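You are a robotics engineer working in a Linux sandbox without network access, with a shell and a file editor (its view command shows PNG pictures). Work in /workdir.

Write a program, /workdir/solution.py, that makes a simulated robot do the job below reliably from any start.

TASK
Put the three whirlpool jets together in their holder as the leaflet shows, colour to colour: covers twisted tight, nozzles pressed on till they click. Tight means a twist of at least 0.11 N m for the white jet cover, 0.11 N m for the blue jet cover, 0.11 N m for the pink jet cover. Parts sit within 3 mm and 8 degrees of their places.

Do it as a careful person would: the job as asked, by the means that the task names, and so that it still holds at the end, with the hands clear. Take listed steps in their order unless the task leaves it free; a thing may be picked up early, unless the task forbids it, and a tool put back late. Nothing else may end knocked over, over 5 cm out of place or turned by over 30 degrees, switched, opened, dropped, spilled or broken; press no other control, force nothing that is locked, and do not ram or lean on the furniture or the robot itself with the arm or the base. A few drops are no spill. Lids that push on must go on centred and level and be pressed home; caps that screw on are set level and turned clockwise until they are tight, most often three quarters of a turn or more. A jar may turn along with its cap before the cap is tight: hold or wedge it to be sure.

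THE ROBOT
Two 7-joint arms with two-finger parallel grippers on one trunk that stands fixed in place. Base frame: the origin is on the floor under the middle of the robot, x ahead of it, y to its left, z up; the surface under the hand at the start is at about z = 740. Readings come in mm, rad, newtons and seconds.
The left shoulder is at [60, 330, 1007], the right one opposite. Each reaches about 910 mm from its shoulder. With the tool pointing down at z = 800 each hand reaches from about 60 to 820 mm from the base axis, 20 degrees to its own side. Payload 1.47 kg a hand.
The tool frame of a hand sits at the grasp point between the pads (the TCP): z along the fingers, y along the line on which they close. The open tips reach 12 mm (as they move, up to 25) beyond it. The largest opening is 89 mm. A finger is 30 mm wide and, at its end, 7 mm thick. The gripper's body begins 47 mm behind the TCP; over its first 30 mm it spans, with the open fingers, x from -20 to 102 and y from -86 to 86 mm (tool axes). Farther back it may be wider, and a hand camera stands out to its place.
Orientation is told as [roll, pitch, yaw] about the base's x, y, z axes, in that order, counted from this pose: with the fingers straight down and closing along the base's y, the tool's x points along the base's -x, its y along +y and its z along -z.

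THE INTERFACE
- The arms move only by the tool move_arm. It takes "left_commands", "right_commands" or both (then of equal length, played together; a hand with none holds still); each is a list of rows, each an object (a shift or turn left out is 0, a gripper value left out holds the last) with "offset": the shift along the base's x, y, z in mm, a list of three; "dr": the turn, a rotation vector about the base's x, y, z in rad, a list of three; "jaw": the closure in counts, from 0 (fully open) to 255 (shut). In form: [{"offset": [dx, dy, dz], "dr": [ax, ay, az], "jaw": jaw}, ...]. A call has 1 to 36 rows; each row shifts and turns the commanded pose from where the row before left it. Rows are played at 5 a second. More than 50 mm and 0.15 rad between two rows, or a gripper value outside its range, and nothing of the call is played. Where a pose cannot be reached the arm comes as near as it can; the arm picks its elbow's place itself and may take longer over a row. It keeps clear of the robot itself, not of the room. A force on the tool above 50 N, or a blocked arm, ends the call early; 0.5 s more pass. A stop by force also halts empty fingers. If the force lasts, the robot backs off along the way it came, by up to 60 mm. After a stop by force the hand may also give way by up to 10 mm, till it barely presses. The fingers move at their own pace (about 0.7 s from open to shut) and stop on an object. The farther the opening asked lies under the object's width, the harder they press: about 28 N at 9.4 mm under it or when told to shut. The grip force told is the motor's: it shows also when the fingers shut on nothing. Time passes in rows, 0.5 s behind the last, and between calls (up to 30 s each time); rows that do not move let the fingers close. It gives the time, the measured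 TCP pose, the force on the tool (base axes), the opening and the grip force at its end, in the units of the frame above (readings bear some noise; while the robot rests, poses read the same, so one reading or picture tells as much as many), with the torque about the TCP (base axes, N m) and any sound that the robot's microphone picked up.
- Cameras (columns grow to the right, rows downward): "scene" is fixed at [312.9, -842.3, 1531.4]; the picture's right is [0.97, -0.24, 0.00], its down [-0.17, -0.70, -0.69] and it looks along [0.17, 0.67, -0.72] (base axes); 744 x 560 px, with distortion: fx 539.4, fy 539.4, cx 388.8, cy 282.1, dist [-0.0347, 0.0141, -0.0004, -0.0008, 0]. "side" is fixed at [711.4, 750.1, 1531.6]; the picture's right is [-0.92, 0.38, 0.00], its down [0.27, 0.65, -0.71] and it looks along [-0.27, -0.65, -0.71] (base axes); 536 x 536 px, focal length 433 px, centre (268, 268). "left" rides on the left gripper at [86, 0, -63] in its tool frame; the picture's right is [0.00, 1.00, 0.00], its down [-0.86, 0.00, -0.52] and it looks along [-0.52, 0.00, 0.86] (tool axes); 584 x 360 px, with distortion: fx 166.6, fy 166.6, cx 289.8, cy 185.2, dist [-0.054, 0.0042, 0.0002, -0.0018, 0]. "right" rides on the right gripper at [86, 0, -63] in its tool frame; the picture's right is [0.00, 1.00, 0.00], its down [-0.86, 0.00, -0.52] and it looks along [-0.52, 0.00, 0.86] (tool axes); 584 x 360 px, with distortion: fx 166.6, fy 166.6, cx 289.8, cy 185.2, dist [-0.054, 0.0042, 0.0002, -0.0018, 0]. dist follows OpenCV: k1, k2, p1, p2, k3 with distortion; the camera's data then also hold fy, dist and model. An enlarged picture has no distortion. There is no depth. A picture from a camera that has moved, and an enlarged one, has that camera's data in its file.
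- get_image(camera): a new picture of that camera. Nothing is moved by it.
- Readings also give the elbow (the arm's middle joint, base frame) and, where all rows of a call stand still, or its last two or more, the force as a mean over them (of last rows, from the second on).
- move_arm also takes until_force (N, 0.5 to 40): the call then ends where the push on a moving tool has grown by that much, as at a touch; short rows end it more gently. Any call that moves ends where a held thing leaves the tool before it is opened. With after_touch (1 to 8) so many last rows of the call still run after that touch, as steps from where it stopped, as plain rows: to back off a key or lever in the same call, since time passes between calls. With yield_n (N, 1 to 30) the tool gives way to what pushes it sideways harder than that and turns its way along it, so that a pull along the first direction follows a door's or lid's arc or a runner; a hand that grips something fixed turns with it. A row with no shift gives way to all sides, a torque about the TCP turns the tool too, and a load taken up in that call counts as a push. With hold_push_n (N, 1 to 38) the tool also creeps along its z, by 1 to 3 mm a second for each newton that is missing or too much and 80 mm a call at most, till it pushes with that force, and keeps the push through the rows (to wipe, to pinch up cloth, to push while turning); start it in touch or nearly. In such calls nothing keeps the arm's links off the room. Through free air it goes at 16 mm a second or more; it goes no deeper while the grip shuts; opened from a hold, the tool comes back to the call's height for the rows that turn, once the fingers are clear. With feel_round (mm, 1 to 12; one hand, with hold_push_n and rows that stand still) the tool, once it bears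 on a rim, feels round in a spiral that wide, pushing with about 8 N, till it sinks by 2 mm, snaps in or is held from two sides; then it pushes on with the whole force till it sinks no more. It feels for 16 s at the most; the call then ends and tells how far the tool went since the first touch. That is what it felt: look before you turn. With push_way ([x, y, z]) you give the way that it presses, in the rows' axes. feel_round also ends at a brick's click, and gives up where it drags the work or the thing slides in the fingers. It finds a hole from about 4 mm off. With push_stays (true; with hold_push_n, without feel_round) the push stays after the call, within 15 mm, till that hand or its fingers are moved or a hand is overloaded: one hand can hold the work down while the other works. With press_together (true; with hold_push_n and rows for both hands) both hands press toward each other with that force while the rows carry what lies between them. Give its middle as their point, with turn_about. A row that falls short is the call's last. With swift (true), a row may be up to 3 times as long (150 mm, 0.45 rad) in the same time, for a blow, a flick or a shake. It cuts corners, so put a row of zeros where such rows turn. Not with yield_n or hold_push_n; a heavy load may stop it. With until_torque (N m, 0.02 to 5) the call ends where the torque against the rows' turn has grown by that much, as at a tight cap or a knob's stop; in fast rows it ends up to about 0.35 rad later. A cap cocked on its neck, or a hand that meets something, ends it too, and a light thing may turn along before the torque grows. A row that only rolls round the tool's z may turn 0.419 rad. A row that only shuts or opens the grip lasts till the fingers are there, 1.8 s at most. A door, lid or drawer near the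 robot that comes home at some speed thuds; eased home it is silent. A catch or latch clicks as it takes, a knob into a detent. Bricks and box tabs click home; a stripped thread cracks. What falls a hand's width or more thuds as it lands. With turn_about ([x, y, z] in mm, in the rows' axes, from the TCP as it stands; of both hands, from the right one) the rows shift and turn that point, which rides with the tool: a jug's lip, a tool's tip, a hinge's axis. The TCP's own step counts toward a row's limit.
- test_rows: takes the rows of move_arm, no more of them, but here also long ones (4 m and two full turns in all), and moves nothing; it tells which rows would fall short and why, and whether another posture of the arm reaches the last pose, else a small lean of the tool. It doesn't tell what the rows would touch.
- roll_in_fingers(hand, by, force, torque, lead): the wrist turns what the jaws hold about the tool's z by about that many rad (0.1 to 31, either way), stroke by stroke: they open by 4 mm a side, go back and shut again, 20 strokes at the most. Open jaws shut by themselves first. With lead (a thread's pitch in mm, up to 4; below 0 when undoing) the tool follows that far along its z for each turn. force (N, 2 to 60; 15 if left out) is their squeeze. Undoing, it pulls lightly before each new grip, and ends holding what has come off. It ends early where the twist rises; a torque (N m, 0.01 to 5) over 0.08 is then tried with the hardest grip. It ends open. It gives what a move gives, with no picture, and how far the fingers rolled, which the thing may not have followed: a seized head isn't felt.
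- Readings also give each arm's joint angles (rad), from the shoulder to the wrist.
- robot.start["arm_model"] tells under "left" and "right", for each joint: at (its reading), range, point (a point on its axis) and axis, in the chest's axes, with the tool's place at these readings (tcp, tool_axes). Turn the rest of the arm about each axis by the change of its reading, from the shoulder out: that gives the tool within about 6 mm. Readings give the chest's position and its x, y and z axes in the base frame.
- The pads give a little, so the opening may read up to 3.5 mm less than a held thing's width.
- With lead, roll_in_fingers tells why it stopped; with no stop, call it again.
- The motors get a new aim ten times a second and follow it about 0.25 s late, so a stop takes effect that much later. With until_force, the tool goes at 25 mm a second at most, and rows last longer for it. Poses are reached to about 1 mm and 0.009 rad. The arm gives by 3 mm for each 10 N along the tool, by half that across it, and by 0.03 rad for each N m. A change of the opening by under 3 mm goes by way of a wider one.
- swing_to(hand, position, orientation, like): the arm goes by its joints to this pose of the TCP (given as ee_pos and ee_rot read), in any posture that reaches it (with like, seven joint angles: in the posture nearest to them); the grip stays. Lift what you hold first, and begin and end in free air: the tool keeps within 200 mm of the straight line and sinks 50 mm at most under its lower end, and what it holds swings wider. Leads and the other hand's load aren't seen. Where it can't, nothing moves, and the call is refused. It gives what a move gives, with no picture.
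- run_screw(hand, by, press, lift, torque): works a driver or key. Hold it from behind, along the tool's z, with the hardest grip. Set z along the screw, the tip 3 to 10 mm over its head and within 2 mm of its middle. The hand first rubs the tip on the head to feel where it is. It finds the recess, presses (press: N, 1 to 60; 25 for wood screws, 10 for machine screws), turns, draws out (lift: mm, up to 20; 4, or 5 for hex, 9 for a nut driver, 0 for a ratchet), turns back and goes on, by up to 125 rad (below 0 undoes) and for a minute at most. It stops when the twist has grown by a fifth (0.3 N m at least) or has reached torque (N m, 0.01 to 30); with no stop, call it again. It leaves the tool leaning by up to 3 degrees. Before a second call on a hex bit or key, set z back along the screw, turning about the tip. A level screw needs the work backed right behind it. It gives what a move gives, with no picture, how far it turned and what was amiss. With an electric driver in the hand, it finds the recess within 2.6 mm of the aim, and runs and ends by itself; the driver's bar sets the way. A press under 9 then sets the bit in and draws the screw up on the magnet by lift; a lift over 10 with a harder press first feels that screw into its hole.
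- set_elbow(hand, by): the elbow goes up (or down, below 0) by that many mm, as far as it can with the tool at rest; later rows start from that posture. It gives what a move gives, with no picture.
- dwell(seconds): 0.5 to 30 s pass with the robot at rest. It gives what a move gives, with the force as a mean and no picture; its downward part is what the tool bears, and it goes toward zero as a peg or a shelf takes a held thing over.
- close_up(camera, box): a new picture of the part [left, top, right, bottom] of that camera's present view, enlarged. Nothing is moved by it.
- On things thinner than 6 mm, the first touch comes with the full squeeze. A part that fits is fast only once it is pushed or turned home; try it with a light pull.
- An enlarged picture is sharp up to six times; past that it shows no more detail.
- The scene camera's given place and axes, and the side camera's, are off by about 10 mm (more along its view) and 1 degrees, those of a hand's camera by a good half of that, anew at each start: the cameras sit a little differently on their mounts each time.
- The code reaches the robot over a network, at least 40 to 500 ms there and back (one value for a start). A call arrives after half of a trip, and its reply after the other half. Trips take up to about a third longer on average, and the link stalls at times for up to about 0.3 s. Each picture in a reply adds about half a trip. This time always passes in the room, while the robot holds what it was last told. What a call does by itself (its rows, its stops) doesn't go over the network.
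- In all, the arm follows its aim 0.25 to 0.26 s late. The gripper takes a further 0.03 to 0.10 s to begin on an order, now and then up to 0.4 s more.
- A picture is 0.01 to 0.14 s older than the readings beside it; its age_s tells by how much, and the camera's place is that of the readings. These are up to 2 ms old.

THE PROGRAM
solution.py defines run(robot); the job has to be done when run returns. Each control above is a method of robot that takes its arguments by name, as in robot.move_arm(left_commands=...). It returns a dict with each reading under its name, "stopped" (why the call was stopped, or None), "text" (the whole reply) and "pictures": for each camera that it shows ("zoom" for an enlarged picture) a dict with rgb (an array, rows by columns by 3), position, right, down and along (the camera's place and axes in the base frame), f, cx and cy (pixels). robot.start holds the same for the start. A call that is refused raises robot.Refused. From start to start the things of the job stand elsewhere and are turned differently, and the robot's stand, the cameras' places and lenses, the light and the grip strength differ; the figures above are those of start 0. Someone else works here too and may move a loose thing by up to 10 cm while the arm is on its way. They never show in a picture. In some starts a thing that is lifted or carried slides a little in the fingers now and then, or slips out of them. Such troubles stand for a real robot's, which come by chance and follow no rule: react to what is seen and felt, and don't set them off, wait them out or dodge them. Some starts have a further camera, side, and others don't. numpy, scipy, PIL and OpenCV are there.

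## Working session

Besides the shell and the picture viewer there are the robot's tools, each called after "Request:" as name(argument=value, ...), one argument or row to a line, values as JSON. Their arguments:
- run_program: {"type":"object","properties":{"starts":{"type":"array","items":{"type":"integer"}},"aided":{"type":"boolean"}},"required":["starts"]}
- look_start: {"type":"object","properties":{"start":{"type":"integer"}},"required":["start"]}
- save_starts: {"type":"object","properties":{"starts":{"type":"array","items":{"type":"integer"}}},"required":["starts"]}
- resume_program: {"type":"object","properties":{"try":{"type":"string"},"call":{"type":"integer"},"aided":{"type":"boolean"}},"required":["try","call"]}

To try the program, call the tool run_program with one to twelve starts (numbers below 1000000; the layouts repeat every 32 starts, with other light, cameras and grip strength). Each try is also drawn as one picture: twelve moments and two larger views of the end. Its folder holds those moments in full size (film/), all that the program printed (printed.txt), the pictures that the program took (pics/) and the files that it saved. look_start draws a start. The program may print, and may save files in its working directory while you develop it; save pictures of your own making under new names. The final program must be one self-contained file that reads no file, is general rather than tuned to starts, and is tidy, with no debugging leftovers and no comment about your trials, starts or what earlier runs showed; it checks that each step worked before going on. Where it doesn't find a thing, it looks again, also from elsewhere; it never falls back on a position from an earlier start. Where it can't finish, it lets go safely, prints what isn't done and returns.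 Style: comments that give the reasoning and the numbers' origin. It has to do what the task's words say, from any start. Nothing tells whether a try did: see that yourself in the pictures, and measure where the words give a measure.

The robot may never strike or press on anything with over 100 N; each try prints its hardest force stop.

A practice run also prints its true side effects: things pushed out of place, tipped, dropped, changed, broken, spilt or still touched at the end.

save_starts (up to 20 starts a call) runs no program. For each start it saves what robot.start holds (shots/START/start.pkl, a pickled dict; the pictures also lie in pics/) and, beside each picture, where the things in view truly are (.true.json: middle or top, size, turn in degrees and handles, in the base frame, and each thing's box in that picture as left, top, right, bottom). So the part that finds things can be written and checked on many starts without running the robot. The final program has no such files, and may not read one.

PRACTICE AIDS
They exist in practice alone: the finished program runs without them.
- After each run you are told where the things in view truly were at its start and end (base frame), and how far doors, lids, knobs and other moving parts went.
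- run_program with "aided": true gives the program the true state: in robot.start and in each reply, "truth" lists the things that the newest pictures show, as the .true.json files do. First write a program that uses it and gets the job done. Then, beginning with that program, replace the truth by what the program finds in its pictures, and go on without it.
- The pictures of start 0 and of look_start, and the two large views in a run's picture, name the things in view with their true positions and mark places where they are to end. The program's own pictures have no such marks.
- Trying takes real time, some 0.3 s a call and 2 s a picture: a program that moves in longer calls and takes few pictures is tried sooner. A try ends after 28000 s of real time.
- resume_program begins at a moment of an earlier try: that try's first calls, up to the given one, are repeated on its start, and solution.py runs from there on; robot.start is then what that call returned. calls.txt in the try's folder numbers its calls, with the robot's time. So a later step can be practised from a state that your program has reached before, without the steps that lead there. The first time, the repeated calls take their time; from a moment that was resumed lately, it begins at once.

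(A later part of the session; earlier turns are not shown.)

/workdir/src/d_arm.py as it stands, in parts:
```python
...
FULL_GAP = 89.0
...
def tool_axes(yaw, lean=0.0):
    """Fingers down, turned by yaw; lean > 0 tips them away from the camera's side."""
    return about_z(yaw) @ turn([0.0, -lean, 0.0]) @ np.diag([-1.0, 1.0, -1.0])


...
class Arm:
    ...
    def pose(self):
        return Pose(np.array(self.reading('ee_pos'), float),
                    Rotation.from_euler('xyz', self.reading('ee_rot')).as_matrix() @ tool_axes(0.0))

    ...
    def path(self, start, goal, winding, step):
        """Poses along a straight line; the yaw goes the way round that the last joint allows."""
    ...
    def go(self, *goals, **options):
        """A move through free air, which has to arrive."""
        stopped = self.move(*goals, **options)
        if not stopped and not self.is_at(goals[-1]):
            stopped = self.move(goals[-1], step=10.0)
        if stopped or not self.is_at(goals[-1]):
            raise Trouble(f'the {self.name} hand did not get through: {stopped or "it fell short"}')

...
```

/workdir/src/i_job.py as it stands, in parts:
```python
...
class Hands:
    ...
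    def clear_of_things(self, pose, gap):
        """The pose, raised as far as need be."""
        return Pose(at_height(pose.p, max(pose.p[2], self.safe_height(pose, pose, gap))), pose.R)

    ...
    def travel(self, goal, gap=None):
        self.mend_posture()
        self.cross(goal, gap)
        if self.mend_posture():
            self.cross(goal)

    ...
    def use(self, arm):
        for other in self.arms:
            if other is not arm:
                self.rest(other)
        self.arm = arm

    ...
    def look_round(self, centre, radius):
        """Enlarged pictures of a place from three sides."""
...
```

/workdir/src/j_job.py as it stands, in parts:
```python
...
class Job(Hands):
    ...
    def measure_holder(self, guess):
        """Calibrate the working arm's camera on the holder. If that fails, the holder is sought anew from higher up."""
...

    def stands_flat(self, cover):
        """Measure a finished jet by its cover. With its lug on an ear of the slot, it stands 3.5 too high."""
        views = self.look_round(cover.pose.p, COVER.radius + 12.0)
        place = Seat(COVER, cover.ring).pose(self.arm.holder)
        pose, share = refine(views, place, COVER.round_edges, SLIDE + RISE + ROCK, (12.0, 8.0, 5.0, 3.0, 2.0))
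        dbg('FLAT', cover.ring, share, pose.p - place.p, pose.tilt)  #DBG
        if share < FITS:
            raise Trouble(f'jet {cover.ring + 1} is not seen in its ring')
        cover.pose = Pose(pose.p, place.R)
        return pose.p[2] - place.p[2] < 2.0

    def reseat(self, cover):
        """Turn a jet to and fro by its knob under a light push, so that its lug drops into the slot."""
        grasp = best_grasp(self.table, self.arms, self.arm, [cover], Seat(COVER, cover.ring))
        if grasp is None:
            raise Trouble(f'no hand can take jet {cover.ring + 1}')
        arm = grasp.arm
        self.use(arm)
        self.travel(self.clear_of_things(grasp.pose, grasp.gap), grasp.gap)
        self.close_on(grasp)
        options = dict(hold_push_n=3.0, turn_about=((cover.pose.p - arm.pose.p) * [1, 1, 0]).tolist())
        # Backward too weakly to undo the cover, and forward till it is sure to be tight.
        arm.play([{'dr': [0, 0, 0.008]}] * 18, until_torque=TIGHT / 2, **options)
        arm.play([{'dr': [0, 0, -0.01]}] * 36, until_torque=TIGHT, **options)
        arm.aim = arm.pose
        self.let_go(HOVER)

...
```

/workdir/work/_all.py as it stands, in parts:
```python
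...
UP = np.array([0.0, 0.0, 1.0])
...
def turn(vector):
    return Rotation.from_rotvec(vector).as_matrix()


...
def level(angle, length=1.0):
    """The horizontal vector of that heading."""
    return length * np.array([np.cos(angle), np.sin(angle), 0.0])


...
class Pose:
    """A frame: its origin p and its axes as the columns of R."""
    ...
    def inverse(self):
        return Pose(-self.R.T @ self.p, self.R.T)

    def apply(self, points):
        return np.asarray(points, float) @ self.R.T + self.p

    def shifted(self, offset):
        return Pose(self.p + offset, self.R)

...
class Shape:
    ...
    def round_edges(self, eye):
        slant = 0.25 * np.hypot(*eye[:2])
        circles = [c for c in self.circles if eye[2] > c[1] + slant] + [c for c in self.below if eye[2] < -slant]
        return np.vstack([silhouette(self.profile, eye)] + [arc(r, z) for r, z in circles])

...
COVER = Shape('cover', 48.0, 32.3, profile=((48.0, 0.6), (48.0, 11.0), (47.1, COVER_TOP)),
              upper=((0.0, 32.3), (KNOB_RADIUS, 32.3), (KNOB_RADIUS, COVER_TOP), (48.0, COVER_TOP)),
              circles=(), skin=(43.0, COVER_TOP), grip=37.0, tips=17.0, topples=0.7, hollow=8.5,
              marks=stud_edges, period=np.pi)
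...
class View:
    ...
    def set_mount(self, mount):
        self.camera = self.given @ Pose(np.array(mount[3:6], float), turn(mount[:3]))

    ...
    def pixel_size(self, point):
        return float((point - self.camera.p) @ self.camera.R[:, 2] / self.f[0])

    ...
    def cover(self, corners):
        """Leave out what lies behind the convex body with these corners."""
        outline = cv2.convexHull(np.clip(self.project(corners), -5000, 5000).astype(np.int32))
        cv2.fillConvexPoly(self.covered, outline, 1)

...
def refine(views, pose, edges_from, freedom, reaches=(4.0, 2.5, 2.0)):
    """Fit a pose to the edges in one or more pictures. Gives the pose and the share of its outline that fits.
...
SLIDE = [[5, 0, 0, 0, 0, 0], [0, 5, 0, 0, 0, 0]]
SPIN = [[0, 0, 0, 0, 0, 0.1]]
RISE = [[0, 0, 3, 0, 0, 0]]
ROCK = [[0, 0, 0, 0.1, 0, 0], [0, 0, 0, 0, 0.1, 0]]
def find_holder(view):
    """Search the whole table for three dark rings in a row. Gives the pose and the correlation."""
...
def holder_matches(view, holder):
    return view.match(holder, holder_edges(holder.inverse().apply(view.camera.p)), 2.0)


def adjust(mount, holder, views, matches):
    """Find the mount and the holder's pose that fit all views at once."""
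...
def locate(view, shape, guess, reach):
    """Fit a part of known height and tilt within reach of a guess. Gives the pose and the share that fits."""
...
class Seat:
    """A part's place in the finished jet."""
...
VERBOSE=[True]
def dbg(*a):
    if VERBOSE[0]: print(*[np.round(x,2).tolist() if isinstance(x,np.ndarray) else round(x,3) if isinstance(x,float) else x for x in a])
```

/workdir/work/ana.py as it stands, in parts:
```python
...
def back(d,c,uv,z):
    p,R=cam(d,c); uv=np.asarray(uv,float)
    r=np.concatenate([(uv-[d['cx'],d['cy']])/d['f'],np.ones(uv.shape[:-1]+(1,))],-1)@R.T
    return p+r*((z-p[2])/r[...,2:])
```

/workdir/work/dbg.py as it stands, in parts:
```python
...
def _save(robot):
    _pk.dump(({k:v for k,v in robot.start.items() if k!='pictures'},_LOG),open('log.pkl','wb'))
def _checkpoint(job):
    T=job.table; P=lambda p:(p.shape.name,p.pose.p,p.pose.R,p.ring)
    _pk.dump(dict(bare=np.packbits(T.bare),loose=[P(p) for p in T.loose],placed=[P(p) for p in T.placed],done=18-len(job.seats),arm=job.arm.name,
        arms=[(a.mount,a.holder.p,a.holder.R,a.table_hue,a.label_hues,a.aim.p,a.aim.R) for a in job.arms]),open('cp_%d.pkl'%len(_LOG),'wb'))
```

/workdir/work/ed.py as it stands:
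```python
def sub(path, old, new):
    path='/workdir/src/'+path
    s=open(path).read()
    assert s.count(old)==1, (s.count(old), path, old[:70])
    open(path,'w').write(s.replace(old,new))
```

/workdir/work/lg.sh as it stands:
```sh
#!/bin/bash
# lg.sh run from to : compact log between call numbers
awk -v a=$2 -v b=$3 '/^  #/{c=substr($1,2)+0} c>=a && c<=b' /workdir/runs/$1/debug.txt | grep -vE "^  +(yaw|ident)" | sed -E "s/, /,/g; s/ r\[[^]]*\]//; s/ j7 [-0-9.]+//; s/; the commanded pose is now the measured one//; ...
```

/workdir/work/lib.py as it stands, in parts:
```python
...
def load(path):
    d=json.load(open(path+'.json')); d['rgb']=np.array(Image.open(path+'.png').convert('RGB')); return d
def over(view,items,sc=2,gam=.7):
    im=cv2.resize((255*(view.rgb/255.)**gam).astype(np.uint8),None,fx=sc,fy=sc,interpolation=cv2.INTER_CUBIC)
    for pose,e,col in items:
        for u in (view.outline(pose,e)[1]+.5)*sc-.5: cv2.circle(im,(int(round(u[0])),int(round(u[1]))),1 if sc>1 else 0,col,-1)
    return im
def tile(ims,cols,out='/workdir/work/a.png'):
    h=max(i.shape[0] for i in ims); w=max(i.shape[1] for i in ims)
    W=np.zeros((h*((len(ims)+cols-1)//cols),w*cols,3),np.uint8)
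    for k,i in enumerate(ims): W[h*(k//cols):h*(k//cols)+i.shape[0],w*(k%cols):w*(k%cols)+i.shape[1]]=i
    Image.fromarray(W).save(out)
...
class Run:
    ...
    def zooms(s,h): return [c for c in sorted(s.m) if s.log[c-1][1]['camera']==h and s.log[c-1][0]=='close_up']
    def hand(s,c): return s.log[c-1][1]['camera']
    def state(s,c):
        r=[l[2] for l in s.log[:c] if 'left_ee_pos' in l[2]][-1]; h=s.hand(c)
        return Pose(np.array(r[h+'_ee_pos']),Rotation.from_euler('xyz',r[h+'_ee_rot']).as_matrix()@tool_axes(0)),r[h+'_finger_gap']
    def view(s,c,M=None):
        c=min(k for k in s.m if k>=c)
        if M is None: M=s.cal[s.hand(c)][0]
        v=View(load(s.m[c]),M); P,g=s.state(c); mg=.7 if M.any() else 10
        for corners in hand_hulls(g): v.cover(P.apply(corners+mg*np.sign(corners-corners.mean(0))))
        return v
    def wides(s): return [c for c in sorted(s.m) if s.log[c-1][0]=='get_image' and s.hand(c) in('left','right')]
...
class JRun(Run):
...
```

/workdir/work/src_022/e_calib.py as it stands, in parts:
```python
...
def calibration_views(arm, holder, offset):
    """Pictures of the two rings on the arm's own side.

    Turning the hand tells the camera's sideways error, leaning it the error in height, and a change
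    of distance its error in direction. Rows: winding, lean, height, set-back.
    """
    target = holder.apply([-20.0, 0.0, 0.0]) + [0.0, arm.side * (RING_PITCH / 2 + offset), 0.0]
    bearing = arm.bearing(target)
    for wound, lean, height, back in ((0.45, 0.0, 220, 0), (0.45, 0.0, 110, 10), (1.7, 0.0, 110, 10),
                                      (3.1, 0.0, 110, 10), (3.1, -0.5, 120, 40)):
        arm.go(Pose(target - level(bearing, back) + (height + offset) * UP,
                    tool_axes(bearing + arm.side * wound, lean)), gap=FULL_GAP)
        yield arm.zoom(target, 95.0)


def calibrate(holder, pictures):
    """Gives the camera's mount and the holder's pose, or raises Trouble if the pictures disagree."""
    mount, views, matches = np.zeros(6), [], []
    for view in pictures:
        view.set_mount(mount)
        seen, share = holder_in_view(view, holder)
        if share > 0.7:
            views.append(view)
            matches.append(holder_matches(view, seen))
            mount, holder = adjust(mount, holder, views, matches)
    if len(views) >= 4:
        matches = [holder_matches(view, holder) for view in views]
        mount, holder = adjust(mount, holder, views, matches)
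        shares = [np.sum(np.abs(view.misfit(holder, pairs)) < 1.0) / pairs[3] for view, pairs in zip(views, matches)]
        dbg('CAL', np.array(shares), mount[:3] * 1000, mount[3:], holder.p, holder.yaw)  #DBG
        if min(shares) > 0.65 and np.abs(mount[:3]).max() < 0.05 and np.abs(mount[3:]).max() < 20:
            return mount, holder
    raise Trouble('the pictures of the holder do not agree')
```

```bash
cd /workdir; for s in 78 79; do echo == $s; grep -E "^(FLAT|BEFORE|TROUBLE jet)|until_torque.: 0.(11|22), .hold_push_n.: 3" runs/024_start$s/debug.txt | sed -E "s/, /,/g; s/ j7 [-0-9.]+//; s/'turn_about':[^]]*\]//; s/; the comm.*//" | cut -c1-220; done; grep -B1 "^FLAT 0" runs/024_start79/debug.txt | grep pic
```

```text
== 78
FLAT 2 0.93 [-0.15,-0.56,0.12] 0.003
BEFORE True
FLAT 2 0.841 [-2.21,-0.31,3.06] 0.08
TROUBLE jet 3 is not down in its ring
  #611 t1146 l n18 {'until_torque': 0.11,'hold_push_n': 3.0,} p[599.4,73.1,812.4] r[-0.005,-0.007,1.381] F[2.0,-1.1,0.2] M0.0 gap 37.4/27 stopped in row 11 (left hand): the torque grew by the amount asked
  #612 t1151 l n36 {'until_torque': 0.22,'hold_push_n': 3.0,} p[599.7,73.0,810.7] r[-0.012,-0.005,1.286] F[0.2,-0.7,0.9] M0.09 gap 36.7/27 stopped in row 11 (left hand): the torque grew by the amount asked
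FLAT 2 0.844 [-0.25,-0.42,-0.08] 0.002
FLAT 0 0.867 [0.09,-0.16,0.0] 0.002
BEFORE True
FLAT 0 0.926 [-1.07,-0.44,-0.14] 0.004
FLAT 1 0.819 [-0.04,-0.37,-0.27] 0.002
BEFORE True
FLAT 1 0.937 [-0.36,-3.24,3.95] 0.092
TROUBLE jet 2 is not down in its ring
  #672 t1245 r n18 {'until_torque': 0.11,'hold_push_n': 3.0,} p[600.1,-51.7,810.5] r[0.009,0.005,-1.23] F[0.5,0.9,1.1] M-0.02 gap 37.4/27 stopped in row 11 (right hand): the torque grew by the amount asked
  #673 t1248 r n36 {'until_torque': 0.22,'hold_push_n': 3.0,} p[600.5,-52.8,809.3] r[0.007,0.005,-1.298] F[0.8,-0.7,0.3] M0.01 gap 36.7/26 stopped in row 8 (right hand): the torque grew by the amount asked
FLAT 1 0.922 [-0.59,-0.8,-0.19] 0.005
== 79
FLAT 2 0.741 [-0.06,-0.5,-0.15] 0.007
BEFORE True
FLAT 2 0.8 [-0.69,-0.2,-0.0] 0.015
FLAT 0 0.807 [-0.66,-0.28,-0.02] 0.013
BEFORE True
FLAT 0 0.556 [0.08,0.32,0.6] 0.009
TROUBLE jet 1 is not seen in its ring
FLAT 0 0.47 [-1.39,1.14,0.5] 0.057
TROUBLE jet 1 is not seen in its ring
FLAT 0 0.533 [-1.01,1.06,0.36] 0.024
TROUBLE jet 1 is not seen in its ring
FLAT 0 0.507 [0.48,0.89,-0.93] 0.049
TROUBLE jet 1 is not seen in its ring
  #642 pic close_up
  #660 pic close_up
  #668 pic close_up
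  #676 pic close_up
  #684 pic close_up
```

```bash
cd /workdir/work; cat > t37.py <<'EOF'
import sys; sys.path.insert(0,'/workdir/work')
from lib import *
def flats(run):
    out=[];pics=[]
    for l in open('/workdir/runs/'+run+'/debug.txt'):
        if ' pic ' in l: pics.append(int(l.split()[0][1:]))
        if l.startswith('FLAT'): out.append((int(l.split()[1]),pics[-3:]))
    return out
if __name__=='__main__':
    R=JRun('024_start79'); ims=[]
    for ring,cs in flats('024_start79')[3:5]:
        V=[R.view(c) for c in cs]; place=Seat(COVER,ring).pose(R.cal[R.hand(cs[0])][1])
        for v in V: ims.append(cv2.resize(over(v,[(place,COVER.round_edges(place.inverse().apply(v.camera.p)),(0,255,0))],1),None,fx=.75,fy=.75,interpolation=cv2.INTER_AREA)); print(v.pixel_size(place.p),v.grain,v.rgb.shape)
    tile(ims,3)
EOF
python3 t37.py
```

```text
0.33561716238874834 0.03149033337831497 (359, 584, 3)
0.3665749853846147 0.02501194179058075 (359, 584, 3)
0.41407911260598107 0.03150200843811035 (359, 584, 3)
0.3364544899849753 0.03165159374475479 (359, 584, 3)
0.3670227209679699 0.02500424161553383 (359, 584, 3)
0.4107377399519105 0.03162712976336479 (359, 584, 3)
```

View /workdir/work/a.png

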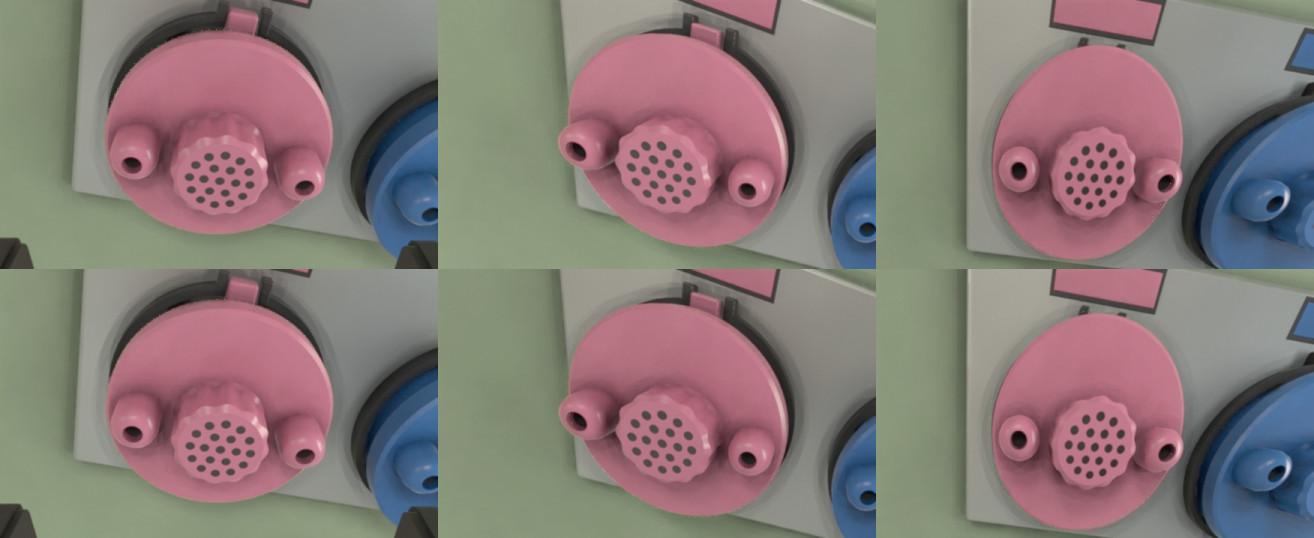

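```bash
cd /workdir/work; cat > t38.py <<'EOF'
from t37 import *
for run in ('024_start78','024_start79'):
    R=JRun(run)
    for ring,cs in flats(run):
        V=[R.view(c) for c in cs]; place=Seat(COVER,ring).pose(R.cal[R.hand(cs[0])][1]); t0=time.time()
        G=[place]+[Pose(place.p+3.5*UP,turn(level(w,0.08))@place.R) for w in np.arange(6)*np.pi/3]
        F=[refine(V,g,COVER.round_edges,SLIDE+RISE+ROCK,(5.,3.,2.,2.)) for g in G]
        p,s=max(F,key=lambda f:f[1])
        single=[locate(v,COVER,place,4.) for v in V]
        print(run[-2:],ring,R.hand(cs[0])[0],round(s,2),(p.p-place.p).round(1),round(p.tilt,3),'first',round(F[0][1],2),round(F[0][0].p[2]-place.p[2],1),'| single',[(round(b,2),*(a.p-place.p)[:2].round(1).tolist()) for a,b in single],round(time.time()-t0,1))
EOF
python3 t38.py | grep -v yaw
```

```text
78 2 r 0.93 [-0.1 -0.6  0.1] 0.003 first 0.93 0.1 | single [(0.93, -0.2, -0.7), (0.96, -0.0, -0.4), (0.97, -0.1, -0.5)] 1.4
78 2 l 0.54 [-1.4 -0.6  1.3] 0.058 first 0.54 1.3 | single [(0.52, -2.2, -0.1), (0.58, -1.6, 0.3), (0.58, -1.1, -0.4)] 1.5
78 2 l 0.84 [-0.2 -0.4 -0.1] 0.003 first 0.84 -0.1 | single [(0.98, -0.3, -0.3), (0.96, -0.1, -0.5), (0.93, -0.6, -0.7)] 1.3
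78 0 r 0.87 [ 0.1 -0.2  0. ] 0.002 first 0.87 0.0 | single [(0.92, 0.0, -0.5), (0.91, 0.1, -0.0), (0.99, 0.1, -0.1)] 1.3
78 0 r 0.92 [-1.1 -0.4 -0.1] 0.004 first 0.92 -0.1 | single [(0.92, -1.1, -0.5), (0.93, -1.3, -0.2), (0.97, -1.0, -0.5)] 1.4
78 1 r 0.84 [-0.  -0.4 -0.3] 0.001 first 0.84 -0.3 | single [(0.94, -0.2, -0.3), (0.91, -0.5, -0.2), (0.94, 0.1, -0.5)] 1.2
78 1 r 0.39 [-0.9 -0.3  5.7] 0.172 first 0.24 0.2 | single [(0.49, 0.9, -2.2), (0.48, 0.5, -2.7), (0.54, 1.4, -3.5)] 1.0
78 1 r 0.92 [-0.6 -0.8 -0.2] 0.005 first 0.92 -0.2 | single [(0.94, -0.7, -0.9), (0.94, -0.8, -0.5), (0.97, -0.5, -0.9)] 1.2
79 2 l 0.74 [-0.1 -0.5 -0.2] 0.007 first 0.74 -0.2 | single [(0.96, -0.3, -0.3), (0.98, 0.2, -0.6), (0.91, -0.3, -0.8)] 1.0
79 2 l 0.79 [-0.7 -0.2 -0. ] 0.015 first 0.79 -0.0 | single [(0.98, -0.9, 0.1), (0.97, -0.4, -0.5), (0.91, -0.8, -0.3)] 0.9
79 0 l 0.8 [-0.7 -0.3 -0. ] 0.013 first 0.8 -0.0 | single [(0.93, -0.8, 0.2), (0.84, -0.6, -0.4), (0.9, -0.7, -0.4)] 0.9
79 0 r 0.55 [0.  0.3 0.7] 0.009 first 0.55 0.7 | single [(0.88, 0.3, 0.3), (0.92, -1.6, 1.3), (0.93, 0.8, 2.2)] 0.8
79 0 r 0.55 [-0.1  0.1  0.5] 0.01 first 0.55 0.5 | single [(0.9, 0.0, 0.2), (0.9, -1.6, 1.3), (0.91, 0.5, 2.4)] 0.8
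79 0 r 0.51 [-0.3  0.4  0.2] 0.011 first 0.51 0.2 | single [(0.92, -0.2, 0.4), (0.87, -1.1, 1.1), (0.93, 0.5, 2.2)] 0.9
79 0 r 0.56 [-0.   0.2  1. ] 0.011 first 0.54 0.8 | single [(0.88, 0.4, 0.2), (0.88, -1.4, 1.4), (0.89, 0.6, 2.2)] 0.9
```

```bash
cd /workdir; grep -E "^CAL" runs/024_start7[89]/debug.txt | cut -c1-200; bash work/lg.sh 024_start79 628 660 150 | grep -v pic; python3 - <<'EOF'
import pickle,numpy as np
s,log=pickle.load(open('/workdir/runs/024_start79/log.pkl','rb'))
for i in (637,639,641,655,657,659):
    r=[l[2] for l in log[:i] if 'right_ee_pos' in l[2]][-1]; print(i,r['right_joint angles'],r['right_ee_pos'],r['right_ee_rot'])
EOF
```

```text
runs/024_start78/debug.txt:CAL [0.98, 0.93, 1.0, 0.96, 0.98] [-0.7, 10.33, -3.21] [2.79, -3.24, 8.61] [599.72, -50.98, 739.98] 0.0
runs/024_start78/debug.txt:CAL [0.98, 0.93, 1.0, 0.96, 0.98] [6.61, -12.26, 8.69] [3.88, -7.32, -10.64] [600.57, -49.83, 738.74] -0.001
runs/024_start79/debug.txt:CAL [0.95, 0.95, 0.97, 0.95, 0.93] [5.3, 5.01, -6.45] [0.29, 1.74, -6.1] [549.66, 99.81, 740.38] 0.002
runs/024_start79/debug.txt:CAL [0.94, 0.97, 1.0, 0.94, 0.85] [-15.75, -6.57, 9.87] [-1.17, 0.87, 1.01] [552.11, 99.23, 739.32] -0.02
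  #628 t1070 l n7 {'until_force': 3.0} p[550.0,224.9,811.6] F[1.1,-0.8,-2.0] M0.24 gap 36.7/28 stopped in row 6 (left hand): the force on the tool cha
  #629 t1071 l n1  p[549.0,225.1,811.7] F[0.07,-0.16,-0.6] M-0.05 gap 47.1/0 
  #630 t1073 l n7  p[548.9,225.0,853.8] F[0.6,0.6,0.3] M0.02 gap 47.1/0 
  #631 t1076 l n10  p[539.2,226.4,868.8] F[-0.2,-0.01,0.4] M-0.03 gap 88.7/0 
  #633 t1078 l n5  p[615.9,267.7,868.3] F[0.39,-0.04,0.06] M0.0 gap 88.7/0 
  #635 t1079 l n5  p[590.7,159.7,868.6] F[0.13,-0.58,-0.17] M-0.02 gap 88.7/0 
FLAT 2 0.8 [-0.69,-0.2,-0.0] 0.015
  #637 t1081 l n7  p[542.8,-18.7,866.9] F[-0.27,-0.05,0.13] M-0.01 gap 88.7/0 
  #639 t1083 l n5  p[629.6,-11.3,867.4] F[0.25,-0.17,-0.11] M0.02 gap 88.7/0 
  #641 t1085 l n5  p[565.2,-100.6,867.6] F[-0.29,-0.23,-0.29] M-0.02 gap 88.7/0 
FLAT 0 0.807 [-0.66,-0.28,-0.02] 0.013
BEFORE True
  #643 t1089 l n17  p[339.7,430.3,960.5] F[-0.35,0.4,-0.21] M-0.01 gap 88.7/0 
  #644 t1092 r n14  p[547.9,-25.2,836.1] F[0.68,0.11,-0.32] M0.0 gap 50.5/0 
  #645 t1093 r n2  p[547.8,-25.4,836.2] F[-0.05,0.04,-0.13] M-0.02 gap 50.5/0 
  #646 t1095 r n5 {'until_force': 8.0} p[548.2,-25.2,819.5] F[0.0,-0.3,0.5] M-0.06 gap 50.5/0 
  #647 t1096 r n3  p[549.2,-24.5,819.5] F[-0.8,0.9,-0.4] M0.0 gap 50.5/0 
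  #648 t1098 r n7 {'until_force': 8.0} p[548.8,-25.2,810.0] F[-0.5,-0.4,-0.6] M-0.03 gap 50.5/0 
  #649 t1099 r n1  p[549.1,-24.9,810.3] F[-0.23,-0.01,1.01] M-0.02 gap 36.7/28 
HELD [-0.27,0.32,41.54] gap 36.7
  #650 t1101 r n6  p[548.7,-25.1,816.1] F[1.0,0.3,-1.9] M-0.01 gap 36.7/28 
  #651 t1102 r n2  p[548.7,-23.5,816.7] F[0.0,2.3,-0.5] M-0.08 gap 36.7/28 
  #652 t1104 r n7 {'until_force': 3.0} p[549.3,-24.4,810.5] F[1.1,1.5,0.6] M-0.08 gap 36.7/28 stopped in row 6 (right hand): the force on the tool cha
  #653 t1105 r n1  p[548.4,-24.4,810.0] F[0.07,0.2,0.05] M0.0 gap 47.2/0 
  #654 t1107 r n7  p[549.0,-24.8,852.8] F[0.3,-0.5,-0.7] M0.06 gap 47.2/0 
  #655 t1110 r n13  p[539.7,-30.6,869.0] F[-0.06,0.0,0.08] M0.0 gap 89.0/0 
  #657 t1112 r n5  p[566.5,50.8,868.8] F[0.23,0.65,-0.02] M-0.01 gap 89.0/0 
  #659 t1114 r n5  p[624.4,-43.1,868.5] F[0.51,-0.32,-0.19] M0.02 gap 89.0/0 
FLAT 0 0.556 [0.08,0.32,0.6] 0.009
TROUBLE jet 1 is not seen in its ring
637 [0.358, -0.744, -0.59, 2.585, -0.41, 1.232, -2.297] [339.0, -428.9, 960.4] [0.002, -0.003, -0.803]
639 [0.358, -0.744, -0.59, 2.585, -0.412, 1.232, -2.297] [339.0, -429.0, 960.4] [0.002, -0.003, -0.803]
641 [0.358, -0.744, -0.59, 2.585, -0.412, 1.232, -2.297] [338.9, -429.0, 960.3] [0.002, -0.003, -0.803]
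655 [0.543, 0.414, 0.019, 1.785, -0.009, 0.939, -2.784] [539.7, -30.6, 869.0] [0.002, -0.003, 0.206]
657 [0.595, 0.649, 0.066, 1.412, -0.044, 1.08, -2.77] [566.5, 50.8, 868.8] [0.002, 0.0, 0.297]
659 [0.48, 0.646, -0.012, 1.419, 0.009, 1.075, -2.794] [624.4, -43.1, 868.5] [0.0, -0.002, 0.119]
```

```bash
cd /workdir; python3 - <<'EOF'
import glob,re,numpy as np
O=[]
for f in sorted(glob.glob('runs/0*/debug.txt')):
    if f[5:8]<'014': continue
    L=[l for l in open(f) if l.startswith('CAL')]
    if len(L)<2: continue
    row=[]
    for l in (L[-2],L[-1]):
        g=[eval(x) for x in re.findall(r'\[[^]]*\]',l)]; row.append((min(g[0]),g[3],float(l.split()[-1])))
    O.append((f[5:-10],row))
Y=np.array([[r[0][2],r[1][2]] for _,r in O]); print(len(Y),'std',Y.std(0),'mean',Y.mean(0),'corr',np.corrcoef(Y.T)[0,1])
for n,r in O:
    if max(abs(r[0][2]),abs(r[1][2]))>.008: print(n,r)
EOF
```

```text
48 std [0.0035843  0.00495601] mean [1.66666667e-04 2.08333333e-05] corr 0.2648559553133952
016_start40 [(0.96, [549.78, 48.65, 740.83], -0.006), (0.96, [550.48, 49.97, 738.8], -0.011)]
018_start33 [(0.97, [600.16, -50.39, 740.44], -0.01), (0.92, [599.85, -50.63, 739.37], -0.005)]
024_start79 [(0.93, [549.66, 99.81, 740.38], 0.002), (0.85, [552.11, 99.23, 739.32], -0.02)]
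```

```bash
cd /workdir/work; cat > t39.py <<'EOF'
import sys; sys.path.insert(0,'/workdir/work')
from lib import *
import _all; _all.VERBOSE[0]=False
for run,h in (('024_start79','right'),('016_start40','right'),('018_start33','left'),('024_start78','left')):
    R=JRun(run); mount,holder=R.cal[h]; Z=R.zooms(h)[:5]; V=[R.view(c,mount) for c in Z]
    print(run,h,'yaw',round(holder.yaw,4))
    for c,v in zip(Z,V):
        p,s=refine([v],holder,holder_edges,SLIDE+SPIN+RISE); print('   view',c,R.state(c)[0].p.round(),round(s,2),(p.p-holder.p).round(2),round(p.yaw-holder.yaw,4))
    W=[R.view(c,mount) for c in R.wides() if R.hand(c)==h][:3]
    for k in range(5):
        v=V[:k]+V[k+1:]
        for x in v: x.set_mount(mount)
        m,H=adjust(mount,holder,v,[holder_matches(x,holder) for x in v]); print('   without',k,round(H.yaw,4),H.p.round(1),m[3:].round(1))
    v=V+W; m,H=mount,holder
    for x in v: x.set_mount(mount)
    for _ in range(3): m,H=adjust(m,H,v,[holder_matches(x,H) for x in v])
    print('   with wides',round(H.yaw,4),H.p.round(1),m[3:].round(1),[round(refine([x],H,holder_edges,[[.01,0,0,0,0,0]],(2.,))[1],2) for x in v])
EOF
python3 t39.py
```

```text
024_start79 right yaw -0.0204
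   view 50 [529.  38. 961.] 0.96 [ 0.01 -0.03  0.31] -0.0006
   view 52 [521.  29. 850.] 0.96 [-0.01  0.12  0.07] -0.0006
   view 54 [522.  30. 850.] 1.0 [-0.12 -0.06 -0.03] 0.0002
   view 56 [522.  30. 850.] 0.93 [-0.03  0.1  -0.04] 0.0015
   view 58 [498.  12. 860.] 0.89 [-0.09 -0.07 -0.28] 0.0025
   without 0 -0.0183 [551.9  99.3 739.4] [-1.2  0.6  0.9]
   without 1 -0.018 [552.   99.2 739.3] [-1.2  1.   1. ]
   without 2 -0.0185 [552.   99.3 739.3] [-1.6  0.7  1.1]
   without 3 -0.0193 [551.9  99.2 739.9] [-1.5  1.1  0.4]
   without 4 -0.0245 [552.4  99.1 739.9] [-0.6  1.2  0.5]
   with wides -0.0103 [551.5  99.4 739.6] [-2.   1.1  0.8] [0.93, 0.93, 1.0, 0.9, 0.86, 0.77, 0.79, 0.5]
016_start40 right yaw -0.0112
   view 42 [530. -12. 961.] 0.98 [ 0.04 -0.04 -0.18] 0.0
   view 44 [522. -18. 849.] 0.98 [-0.    0.07  0.14] -0.0001
   view 46 [521. -19. 850.] 0.98 [-0.08  0.2  -0.1 ] 0.0007
   view 48 [520. -19. 851.] 0.93 [ 0.18 -0.16  0.21] -0.0019
   view 50 [497. -37. 862.] 0.97 [ 0.01 -0.05  0.14] 0.0004
   without 0 -0.0095 [550.3  50.  738.9] [  3.2   4.1 -14.7]
   without 1 -0.0109 [550.3  50.  738.9] [  2.7   4.6 -14.7]
   without 2 -0.0099 [550.4  50.  739. ] [  2.9   3.9 -14.7]
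   without 3 -0.0136 [550.7  50.  738.4] [  3.3   3.8 -14.3]
   without 4 -0.0151 [550.7  49.9 739.4] [  3.5   4.2 -15.2]
   with wides -0.0054 [550.1  50.1 738.9] [  2.5   4.1 -14.7] [0.97, 0.98, 0.96, 0.95, 0.97, 0.82, 0.81, 0.0]
018_start33 left yaw -0.0102
   view 5 [579.  20. 960.] 0.99 [-0.01 -0.05  0.03] -0.0003
   view 7 [568.  24. 849.] 0.98 [-0.15  0.01  0.29] -0.0003
   view 9 [569.  22. 850.] 0.99 [ 0.05  0.16 -0.13] 0.0007
   view 11 [569.  23. 850.] 0.98 [-0.06 -0.02 -0.07] -0.0006
   view 13 [543.  39. 860.] 0.96 [0.04 0.04 0.07] 0.0002
   without 0 -0.0079 [600.3 -50.3 740.4] [-3.1  0.9 -2.1]
   without 1 -0.0093 [600.2 -50.4 740.4] [-3.2  0.8 -2.2]
   without 2 -0.0096 [600.2 -50.4 740.4] [-3.3  0.8 -2. ]
   without 3 -0.0102 [600.1 -50.4 740.6] [-3.2  0.9 -2.3]
   without 4 -0.0099 [600.2 -50.4 739.9] [-3.2  0.5 -1.7]
   with wides -0.0013 [600.8 -50.2 740.4] [-3.8  0.8 -2.1] [0.98, 0.98, 0.97, 0.97, 0.95, 0.82, 0.87, 0.84]
024_start78 left yaw 0.0
   view 5 [589.   9. 960.] 0.98 [ 0.02 -0.02 -0.24] -0.0004
   view 7 [581.  18. 849.] 0.99 [-0.12  0.04  0.28] -0.0004
   view 9 [580.  17. 849.] 1.0 [ 0.1   0.14 -0.11] 0.0007
   view 11 [581.  17. 849.] 0.97 [ 0.06 -0.03  0.11] 0.0011
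   view 13 [555.  32. 860.] 0.97 [ 0.01  0.05 -0.11] -0.0
   without 0 0.0009 [599.8 -51.  740. ] [ 2.9 -3.1  8.6]
   without 1 0.0009 [599.8 -51.  740. ] [ 2.8 -3.3  8.5]
   without 2 0.0006 [599.8 -51.  740. ] [ 2.6 -3.2  8.6]
   without 3 -0.0018 [599.6 -50.9 740.1] [ 3.  -3.1  8.5]
   without 4 -0.0044 [599.4 -51.1 740.3] [ 3.2 -3.   8.4]
   with wides -0.0012 [599.6 -51.  740.1] [ 2.9 -3.2  8.6] [0.97, 0.95, 1.0, 0.97, 0.98, 0.82, 0.9, 0.88]
```

```bash
cd /workdir/work; python3 - <<'EOF'
from ed import sub
sub('e_calib.py','''    Turning the hand tells the camera's sideways error, leaning it the error in height, and a change
    of distance its error in direction. Rows: winding, lean, height, set-back.
    """''','''    Turning the hand tells the camera's sideways error, leaning it the error in height, a change of
    distance its error in direction, and a step aside its roll. Rows: winding, lean, height, set-back, step.
    """''')
sub('e_calib.py','''    for wound, lean, height, back in ((0.45, 0.0, 220, 0), (0.45, 0.0, 110, 10), (1.7, 0.0, 110, 10),
                                      (3.1, 0.0, 110, 10), (3.1, -0.5, 120, 40)):
        arm.go(Pose(target - level(bearing, back) + (height + offset) * UP,
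                    tool_axes(bearing + arm.side * wound, lean)), gap=FULL_GAP)
''','''    for wound, lean, height, back, aside in ((0.45, 0.0, 220, 0, 0), (0.45, 0.0, 130, 0, 90), (0.45, 0.0, 130, 0, -90),
                                             (0.45, 0.0, 110, 10, 0), (1.7, 0.0, 110, 10, 0), (3.1, 0.0, 110, 10, 0),
                                             (3.1, -0.5, 120, 40, 0)):
        arm.go(Pose(target - level(bearing, back) + [0.0, arm.side * aside, height + offset],
                    tool_axes(bearing + arm.side * wound, lean)), gap=FULL_GAP)
''')
sub('e_calib.py','if len(views) >= 4:','if len(views) >= 6:')
sub('e_calib.py','if min(shares) > 0.65 and','if min(shares) > 0.6 and')
s=open('/workdir/src/j_job.py').read()
a=s.index('    def stands_flat(self, cover):'); b=s.index('    def reseat(self, cover):')
s=s[:a]+'''    def stands_flat(self, cover):
        """Whether a finished jet is down in its ring.

        A level cover fits by over 0.8. With the lug on an ear of the slot it leans, and fits by under 0.6.
        """
        shares = [locate(view, COVER, cover.pose, 4.0)[1] for view in self.look_round(cover.pose.p, COVER.radius + 12)]
        dbg('FLAT', cover.ring, np.array(shares))  #DBG
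        return np.median(shares) > 0.7

'''+s[b:]
open('/workdir/src/j_job.py','w').write(s)
sub('j_job.py','''        arm = grasp.arm
        self.use(arm)
        self.travel(self.clear_of_things(grasp.pose, grasp.gap), grasp.gap)
''','''        # The lug on an ear lifts the jet's middle by 3.5.
        arm, grasp.pose = grasp.arm, grasp.pose.shifted(3.5 * UP)
        self.use(arm)
        self.travel(self.clear_of_things(grasp.pose, grasp.gap), grasp.gap)
''')
EOF
cat > m13.py <<'EOF'
# calibration only
def run(robot):
    job=Job(robot)
    holder,_=max((find_holder(arm.lens) for arm in job.arms),key=lambda f:f[1])
    for arm in job.arms:
        job.use(arm); holder=job.measure_holder(holder); print(arm.name,holder.p.round(1),round(holder.yaw,4))
    _checkpoint(job); _save(robot)
EOF
bash build.sh m13.py
```

```text
2202 solution.py
```

Request:
run_program(
  starts=[79,40,33,71,69],
)

```text
start 79: the program ran to its end; ended at 79 s after 57 calls; force stops 0; side effects: none; picture: runs/025_start79/film.png
truly, at the start (base frame, mm): white jet housing middle [407.0, 547.0, 756.0], turned -146.0 degrees; ceramic bush middle [724.0, 2.0, 744.0], turned -101.0 degrees; impeller middle [761.0, 301.0, 752.0], turned 154.0 degrees; blue jet housing middle [432.0, 371.0, 756.0], turned -90.0 degrees; ceramic bush middle [652.0, -113.0, 744.0], turned 114.0 degrees; impeller middle [740.0, 91.0, 752.0], turned 80.0 degrees; pink jet housing middle [571.0, 491.0, 756.0], turned -66.0 degrees; ceramic bush middle [643.0, 154.0, 744.0], turned 28.0 degrees; impeller middle [726.0, 387.0, 752.0], turned 147.0 degrees; white jet cover middle [692.0, -238.0, 756.0], turned 91.0 degrees; white nozzle middle [664.0, -64.0, 749.0], turned 161.0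 degrees; white nozzle middle [615.0, -199.0, 749.0], turned -179.0 degrees; blue jet cover middle [608.0, -377.0, 756.0], turned 107.0 degrees; blue nozzle middle [650.0, 279.0, 749.0], turned 128.0 degrees; blue nozzle middle [678.0, 47.0, 749.0], turned 69.0 degrees; pink jet cover middle [505.0, -175.0, 756.0], turned 83.0 degrees
truly, at the end (base frame, mm): white jet housing middle [407.0, 547.0, 756.0], turned -146.0 degrees; ceramic bush middle [724.0, 2.0, 744.0], turned -101.0 degrees; impeller middle [761.0, 301.0, 752.0], turned 154.0 degrees; blue jet housing middle [432.0, 371.0, 756.0], turned -90.0 degrees; ceramic bush middle [652.0, -113.0, 744.0], turned 114.0 degrees; impeller middle [740.0, 91.0, 752.0], turned 80.0 degrees; pink jet housing middle [571.0, 491.0, 756.0], turned -66.0 degrees; ceramic bush middle [643.0, 154.0, 744.0], turned 28.0 degrees; impeller middle [726.0, 387.0, 752.0], turned 147.0 degrees; white jet cover middle [692.0, -238.0, 756.0], turned 91.0 degrees; white nozzle middle [664.0, -64.0, 749.0], turned 161.0 degrees; white nozzle middle [615.0, -199.0, 749.0], turned -179.0 degrees; blue jet cover middle [608.0, -377.0, 756.0], turned 107.0 degrees; blue nozzle middle [650.0, 279.0, 749.0], turned 128.0 degrees; blue nozzle middle [678.0, 47.0, 749.0], turned 69.0 degrees; pink jet cover middle [505.0, -175.0, 756.0], turned 83.0 degrees
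23 s: the pictures of the holder do not agree.
left [549.6  99.9 740.6] 0.0001
right [550.7  99.7 739.4] 0.001

start 40: the program ran to its end; ended at 52 s after 34 calls; force stops 0; side effects: none; picture: runs/025_start40/film.png
truly, at the start (base frame, mm): white jet housing middle [398.0, 513.0, 756.0], turned 141.0 degrees; ceramic bush middle [346.0, 262.0, 744.0], turned -94.0 degrees; impeller middle [650.0, 89.0, 752.0], turned 173.0 degrees; blue jet housing middle [532.0, 374.0, 756.0], turned -71.0 degrees; ceramic bush middle [717.0, -27.0, 744.0], turned 56.0 degrees; impeller middle [652.0, 210.0, 752.0], turned -146.0 degrees; pink jet housing middle [697.0, 443.0, 756.0], turned 134.0 degrees; ceramic bush middle [702.0, -89.0, 744.0], turned 104.0 degrees; impeller middle [746.0, 129.0, 752.0], turned -150.0 degrees; white jet cover middle [602.0, -390.0, 756.0], turned 2.0 degrees; white nozzle middle [802.0, -295.0, 749.0], turned 113.0 degrees; white nozzle middle [653.0, -248.0, 749.0], turned -31.0 degrees; blue jet cover middle [366.0, -424.0, 756.0], turned 97.0 degrees; blue nozzle middle [506.0, -206.0, 749.0], turned -176.0 degrees; blue nozzle middle [617.0, -307.0, 749.0], turned 113.0 degrees; pink jet cover middle [364.0, -108.0, 756.0], turned 60.0 degrees
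truly, at the end (base frame, mm): white jet housing middle [398.0, 513.0, 756.0], turned 141.0 degrees; ceramic bush middle [346.0, 262.0, 744.0], turned -94.0 degrees; impeller middle [650.0, 89.0, 752.0], turned 173.0 degrees; blue jet housing middle [532.0, 374.0, 756.0], turned -71.0 degrees; ceramic bush middle [717.0, -27.0, 744.0], turned 56.0 degrees; impeller middle [652.0, 210.0, 752.0], turned -146.0 degrees; pink jet housing middle [697.0, 443.0, 756.0], turned 134.0 degrees; ceramic bush middle [702.0, -89.0, 744.0], turned 104.0 degrees; impeller middle [746.0, 129.0, 752.0], turned -150.0 degrees; white jet cover middle [602.0, -390.0, 756.0], turned 2.0 degrees; white nozzle middle [802.0, -295.0, 749.0], turned 113.0 degrees; white nozzle middle [653.0, -248.0, 749.0], turned -31.0 degrees; blue jet cover middle [366.0, -424.0, 756.0], turned 97.0 degrees; blue nozzle middle [506.0, -206.0, 749.0], turned -176.0 degrees; blue nozzle middle [617.0, -307.0, 749.0], turned 113.0 degrees; pink jet cover middle [364.0, -108.0, 756.0], turned 60.0 degrees
left [550.3  48.9 740. ] -0.0013
right [549.6  50.1 739. ] -0.0005

start 33: the program ran to its end; ended at 55 s after 35 calls; force stops 0; side effects: none; picture: runs/025_start33/film.png
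truly, at the start (base frame, mm): white jet housing middle [533.0, 327.0, 756.0], turned 167.0 degrees; ceramic bush middle [829.0, 104.0, 744.0], turned -94.0 degrees; impeller middle [450.0, -118.0, 752.0], turned 26.0 degrees; blue jet housing middle [729.0, 85.0, 756.0], turned -132.0 degrees; ceramic bush middle [749.0, -216.0, 744.0], turned 64.0 degrees; impeller middle [487.0, -22.0, 752.0], turned -146.0 degrees; pink jet housing middle [665.0, 302.0, 756.0], turned -70.0 degrees; ceramic bush middle [730.0, 201.0, 744.0], turned -169.0 degrees; impeller middle [796.0, 236.0, 752.0], turned 3.0 degrees; white jet cover middle [753.0, -471.0, 756.0], turned -179.0 degrees; white nozzle middle [662.0, -303.0, 749.0], turned 98.0 degrees; white nozzle middle [618.0, -352.0, 749.0], turned 40.0 degrees; blue jet cover middle [444.0, -529.0, 756.0], turned 43.0 degrees; blue nozzle middle [736.0, -38.0, 749.0], turned 175.0 degrees; blue nozzle middle [695.0, -52.0, 749.0], turned 151.0 degrees; pink jet cover middle [436.0, -346.0, 756.0], turned 54.0 degrees
truly, at the end (base frame, mm): white jet housing middle [533.0, 327.0, 756.0], turned 167.0 degrees; ceramic bush middle [829.0, 104.0, 744.0], turned -94.0 degrees; impeller middle [450.0, -118.0, 752.0], turned 26.0 degrees; blue jet housing middle [729.0, 85.0, 756.0], turned -132.0 degrees; ceramic bush middle [749.0, -216.0, 744.0], turned 64.0 degrees; impeller middle [487.0, -22.0, 752.0], turned -146.0 degrees; pink jet housing middle [665.0, 302.0, 756.0], turned -70.0 degrees; ceramic bush middle [730.0, 201.0, 744.0], turned -169.0 degrees; impeller middle [796.0, 236.0, 752.0], turned 3.0 degrees; white jet cover middle [753.0, -471.0, 756.0], turned -179.0 degrees; white nozzle middle [662.0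, -303.0, 749.0], turned 98.0 degrees; white nozzle middle [618.0, -352.0, 749.0], turned 40.0 degrees; blue jet cover middle [444.0, -529.0, 756.0], turned 43.0 degrees; blue nozzle middle [736.0, -38.0, 749.0], turned 175.0 degrees; blue nozzle middle [695.0, -52.0, 749.0], turned 151.0 degrees; pink jet cover middle [436.0, -346.0, 756.0], turned 54.0 degrees
left [600.8 -50.1 740.1] -0.0008
right [599.5 -50.4 739.5] -0.0014

start 71: the program ran to its end; ended at 52 s after 36 calls; force stops 0; side effects: none; picture: runs/025_start71/film.png
truly, at the start (base frame, mm): white jet housing middle [492.0, 421.0, 756.0], turned 71.0 degrees; ceramic bush middle [426.0, -54.0, 744.0], turned 107.0 degrees; impeller middle [741.0, 136.0, 752.0], turned 139.0 degrees; blue jet housing middle [375.0, 133.0, 756.0], turned 48.0 degrees; ceramic bush middle [660.0, -219.0, 744.0], turned 146.0 degrees; impeller middle [601.0, 144.0, 752.0], turned -106.0 degrees; pink jet housing middle [766.0, 294.0, 756.0], turned 46.0 degrees; ceramic bush middle [655.0, -35.0, 744.0], turned 121.0 degrees; impeller middle [716.0, 40.0, 752.0], turned 59.0 degrees; white jet cover middle [765.0, -404.0, 756.0], turned -175.0 degrees; white nozzle middle [405.0, -177.0, 749.0], turned -25.0 degrees; white nozzle middle [353.0, -173.0, 749.0], turned -149.0 degrees; blue jet cover middle [538.0, -535.0, 756.0], turned -44.0 degrees; blue nozzle middle [676.0, -382.0, 749.0], turned 99.0 degrees; blue nozzle middle [743.0, -211.0, 749.0], turned 128.0 degrees; pink jet cover middle [482.0, -395.0, 756.0], turned -4.0 degrees
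truly, at the end (base frame, mm): white jet housing middle [492.0, 421.0, 756.0], turned 71.0 degrees; ceramic bush middle [426.0, -54.0, 744.0], turned 107.0 degrees; impeller middle [741.0, 136.0, 752.0], turned 139.0 degrees; blue jet housing middle [375.0, 133.0, 756.0], turned 48.0 degrees; ceramic bush middle [660.0, -219.0, 744.0], turned 146.0 degrees; impeller middle [601.0, 144.0, 752.0], turned -106.0 degrees; pink jet housing middle [766.0, 294.0, 756.0], turned 46.0 degrees; ceramic bush middle [655.0, -35.0, 744.0], turned 121.0 degrees; impeller middle [716.0, 40.0, 752.0], turned 59.0 degrees; white jet cover middle [765.0, -404.0, 756.0], turned -175.0 degrees; white nozzle middle [405.0, -177.0, 749.0], turned -25.0 degrees; white nozzle middle [353.0, -173.0, 749.0], turned -149.0 degrees; blue jet cover middle [538.0, -535.0, 756.0], turned -44.0 degrees; blue nozzle middle [676.0, -382.0, 749.0], turned 99.0 degrees; blue nozzle middle [743.0, -211.0, 749.0], turned 128.0 degrees; pink jet cover middle [482.0, -395.0, 756.0], turned -4.0 degrees
left [ 549.9 -101.   740.1] -0.0005
right [550.5 -99.8 739.3] 0.0007

start 69: the program ran to its end; ended at 62 s after 35 calls; force stops 0; side effects: none; picture: runs/025_start69/film.png
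truly, at the start (base frame, mm): white jet housing middle [492.0, 469.0, 756.0], turned 77.0 degrees; ceramic bush middle [601.0, -199.0, 744.0], turned 165.0 degrees; impeller middle [652.0, 312.0, 752.0], turned -156.0 degrees; blue jet housing middle [516.0, 304.0, 756.0], turned 45.0 degrees; ceramic bush middle [718.0, 400.0, 744.0], turned 179.0 degrees; impeller middle [767.0, -11.0, 752.0], turned -55.0 degrees; pink jet housing middle [807.0, 448.0, 756.0], turned -92.0 degrees; ceramic bush middle [771.0, 72.0, 744.0], turned -87.0 degrees; impeller middle [751.0, 267.0, 752.0], turned -154.0 degrees; white jet cover middle [784.0, -334.0, 756.0], turned -63.0 degrees; white nozzle middle [623.0, -355.0, 749.0], turned -148.0 degrees; white nozzle middle [783.0, -85.0, 749.0], turned 75.0 degrees; blue jet cover middle [537.0, -375.0, 756.0], turned -99.0 degrees; blue nozzle middle [749.0, -144.0, 749.0], turned 84.0 degrees; blue nozzle middle [389.0, -19.0, 749.0], turned -127.0 degrees; pink jet cover middle [388.0, -114.0, 756.0], turned -167.0 degrees
truly, at the end (base frame, mm): white jet housing middle [492.0, 469.0, 756.0], turned 77.0 degrees; ceramic bush middle [601.0, -199.0, 744.0], turned 165.0 degrees; impeller middle [652.0, 312.0, 752.0], turned -156.0 degrees; blue jet housing middle [516.0, 304.0, 756.0], turned 45.0 degrees; ceramic bush middle [718.0, 400.0, 744.0], turned 179.0 degrees; impeller middle [767.0, -11.0, 752.0], turned -55.0 degrees; pink jet housing middle [807.0, 448.0, 756.0], turned -92.0 degrees; ceramic bush middle [771.0, 72.0, 744.0], turned -87.0 degrees; impeller middle [751.0, 267.0, 752.0], turned -154.0 degrees; white jet cover middle [784.0, -334.0, 756.0], turned -63.0 degrees; white nozzle middle [623.0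, -355.0, 749.0], turned -148.0 degrees; white nozzle middle [783.0, -85.0, 749.0], turned 75.0 degrees; blue jet cover middle [537.0, -375.0, 756.0], turned -99.0 degrees; blue nozzle middle [749.0, -144.0, 749.0], turned 84.0 degrees; blue nozzle middle [389.0, -19.0, 749.0], turned -127.0 degrees; pink jet cover middle [388.0, -114.0, 756.0], turned -167.0 degrees
left [600.2  49.3 740.3] 0.0004
right [601.2  50.2 738.7] -0.0004
```

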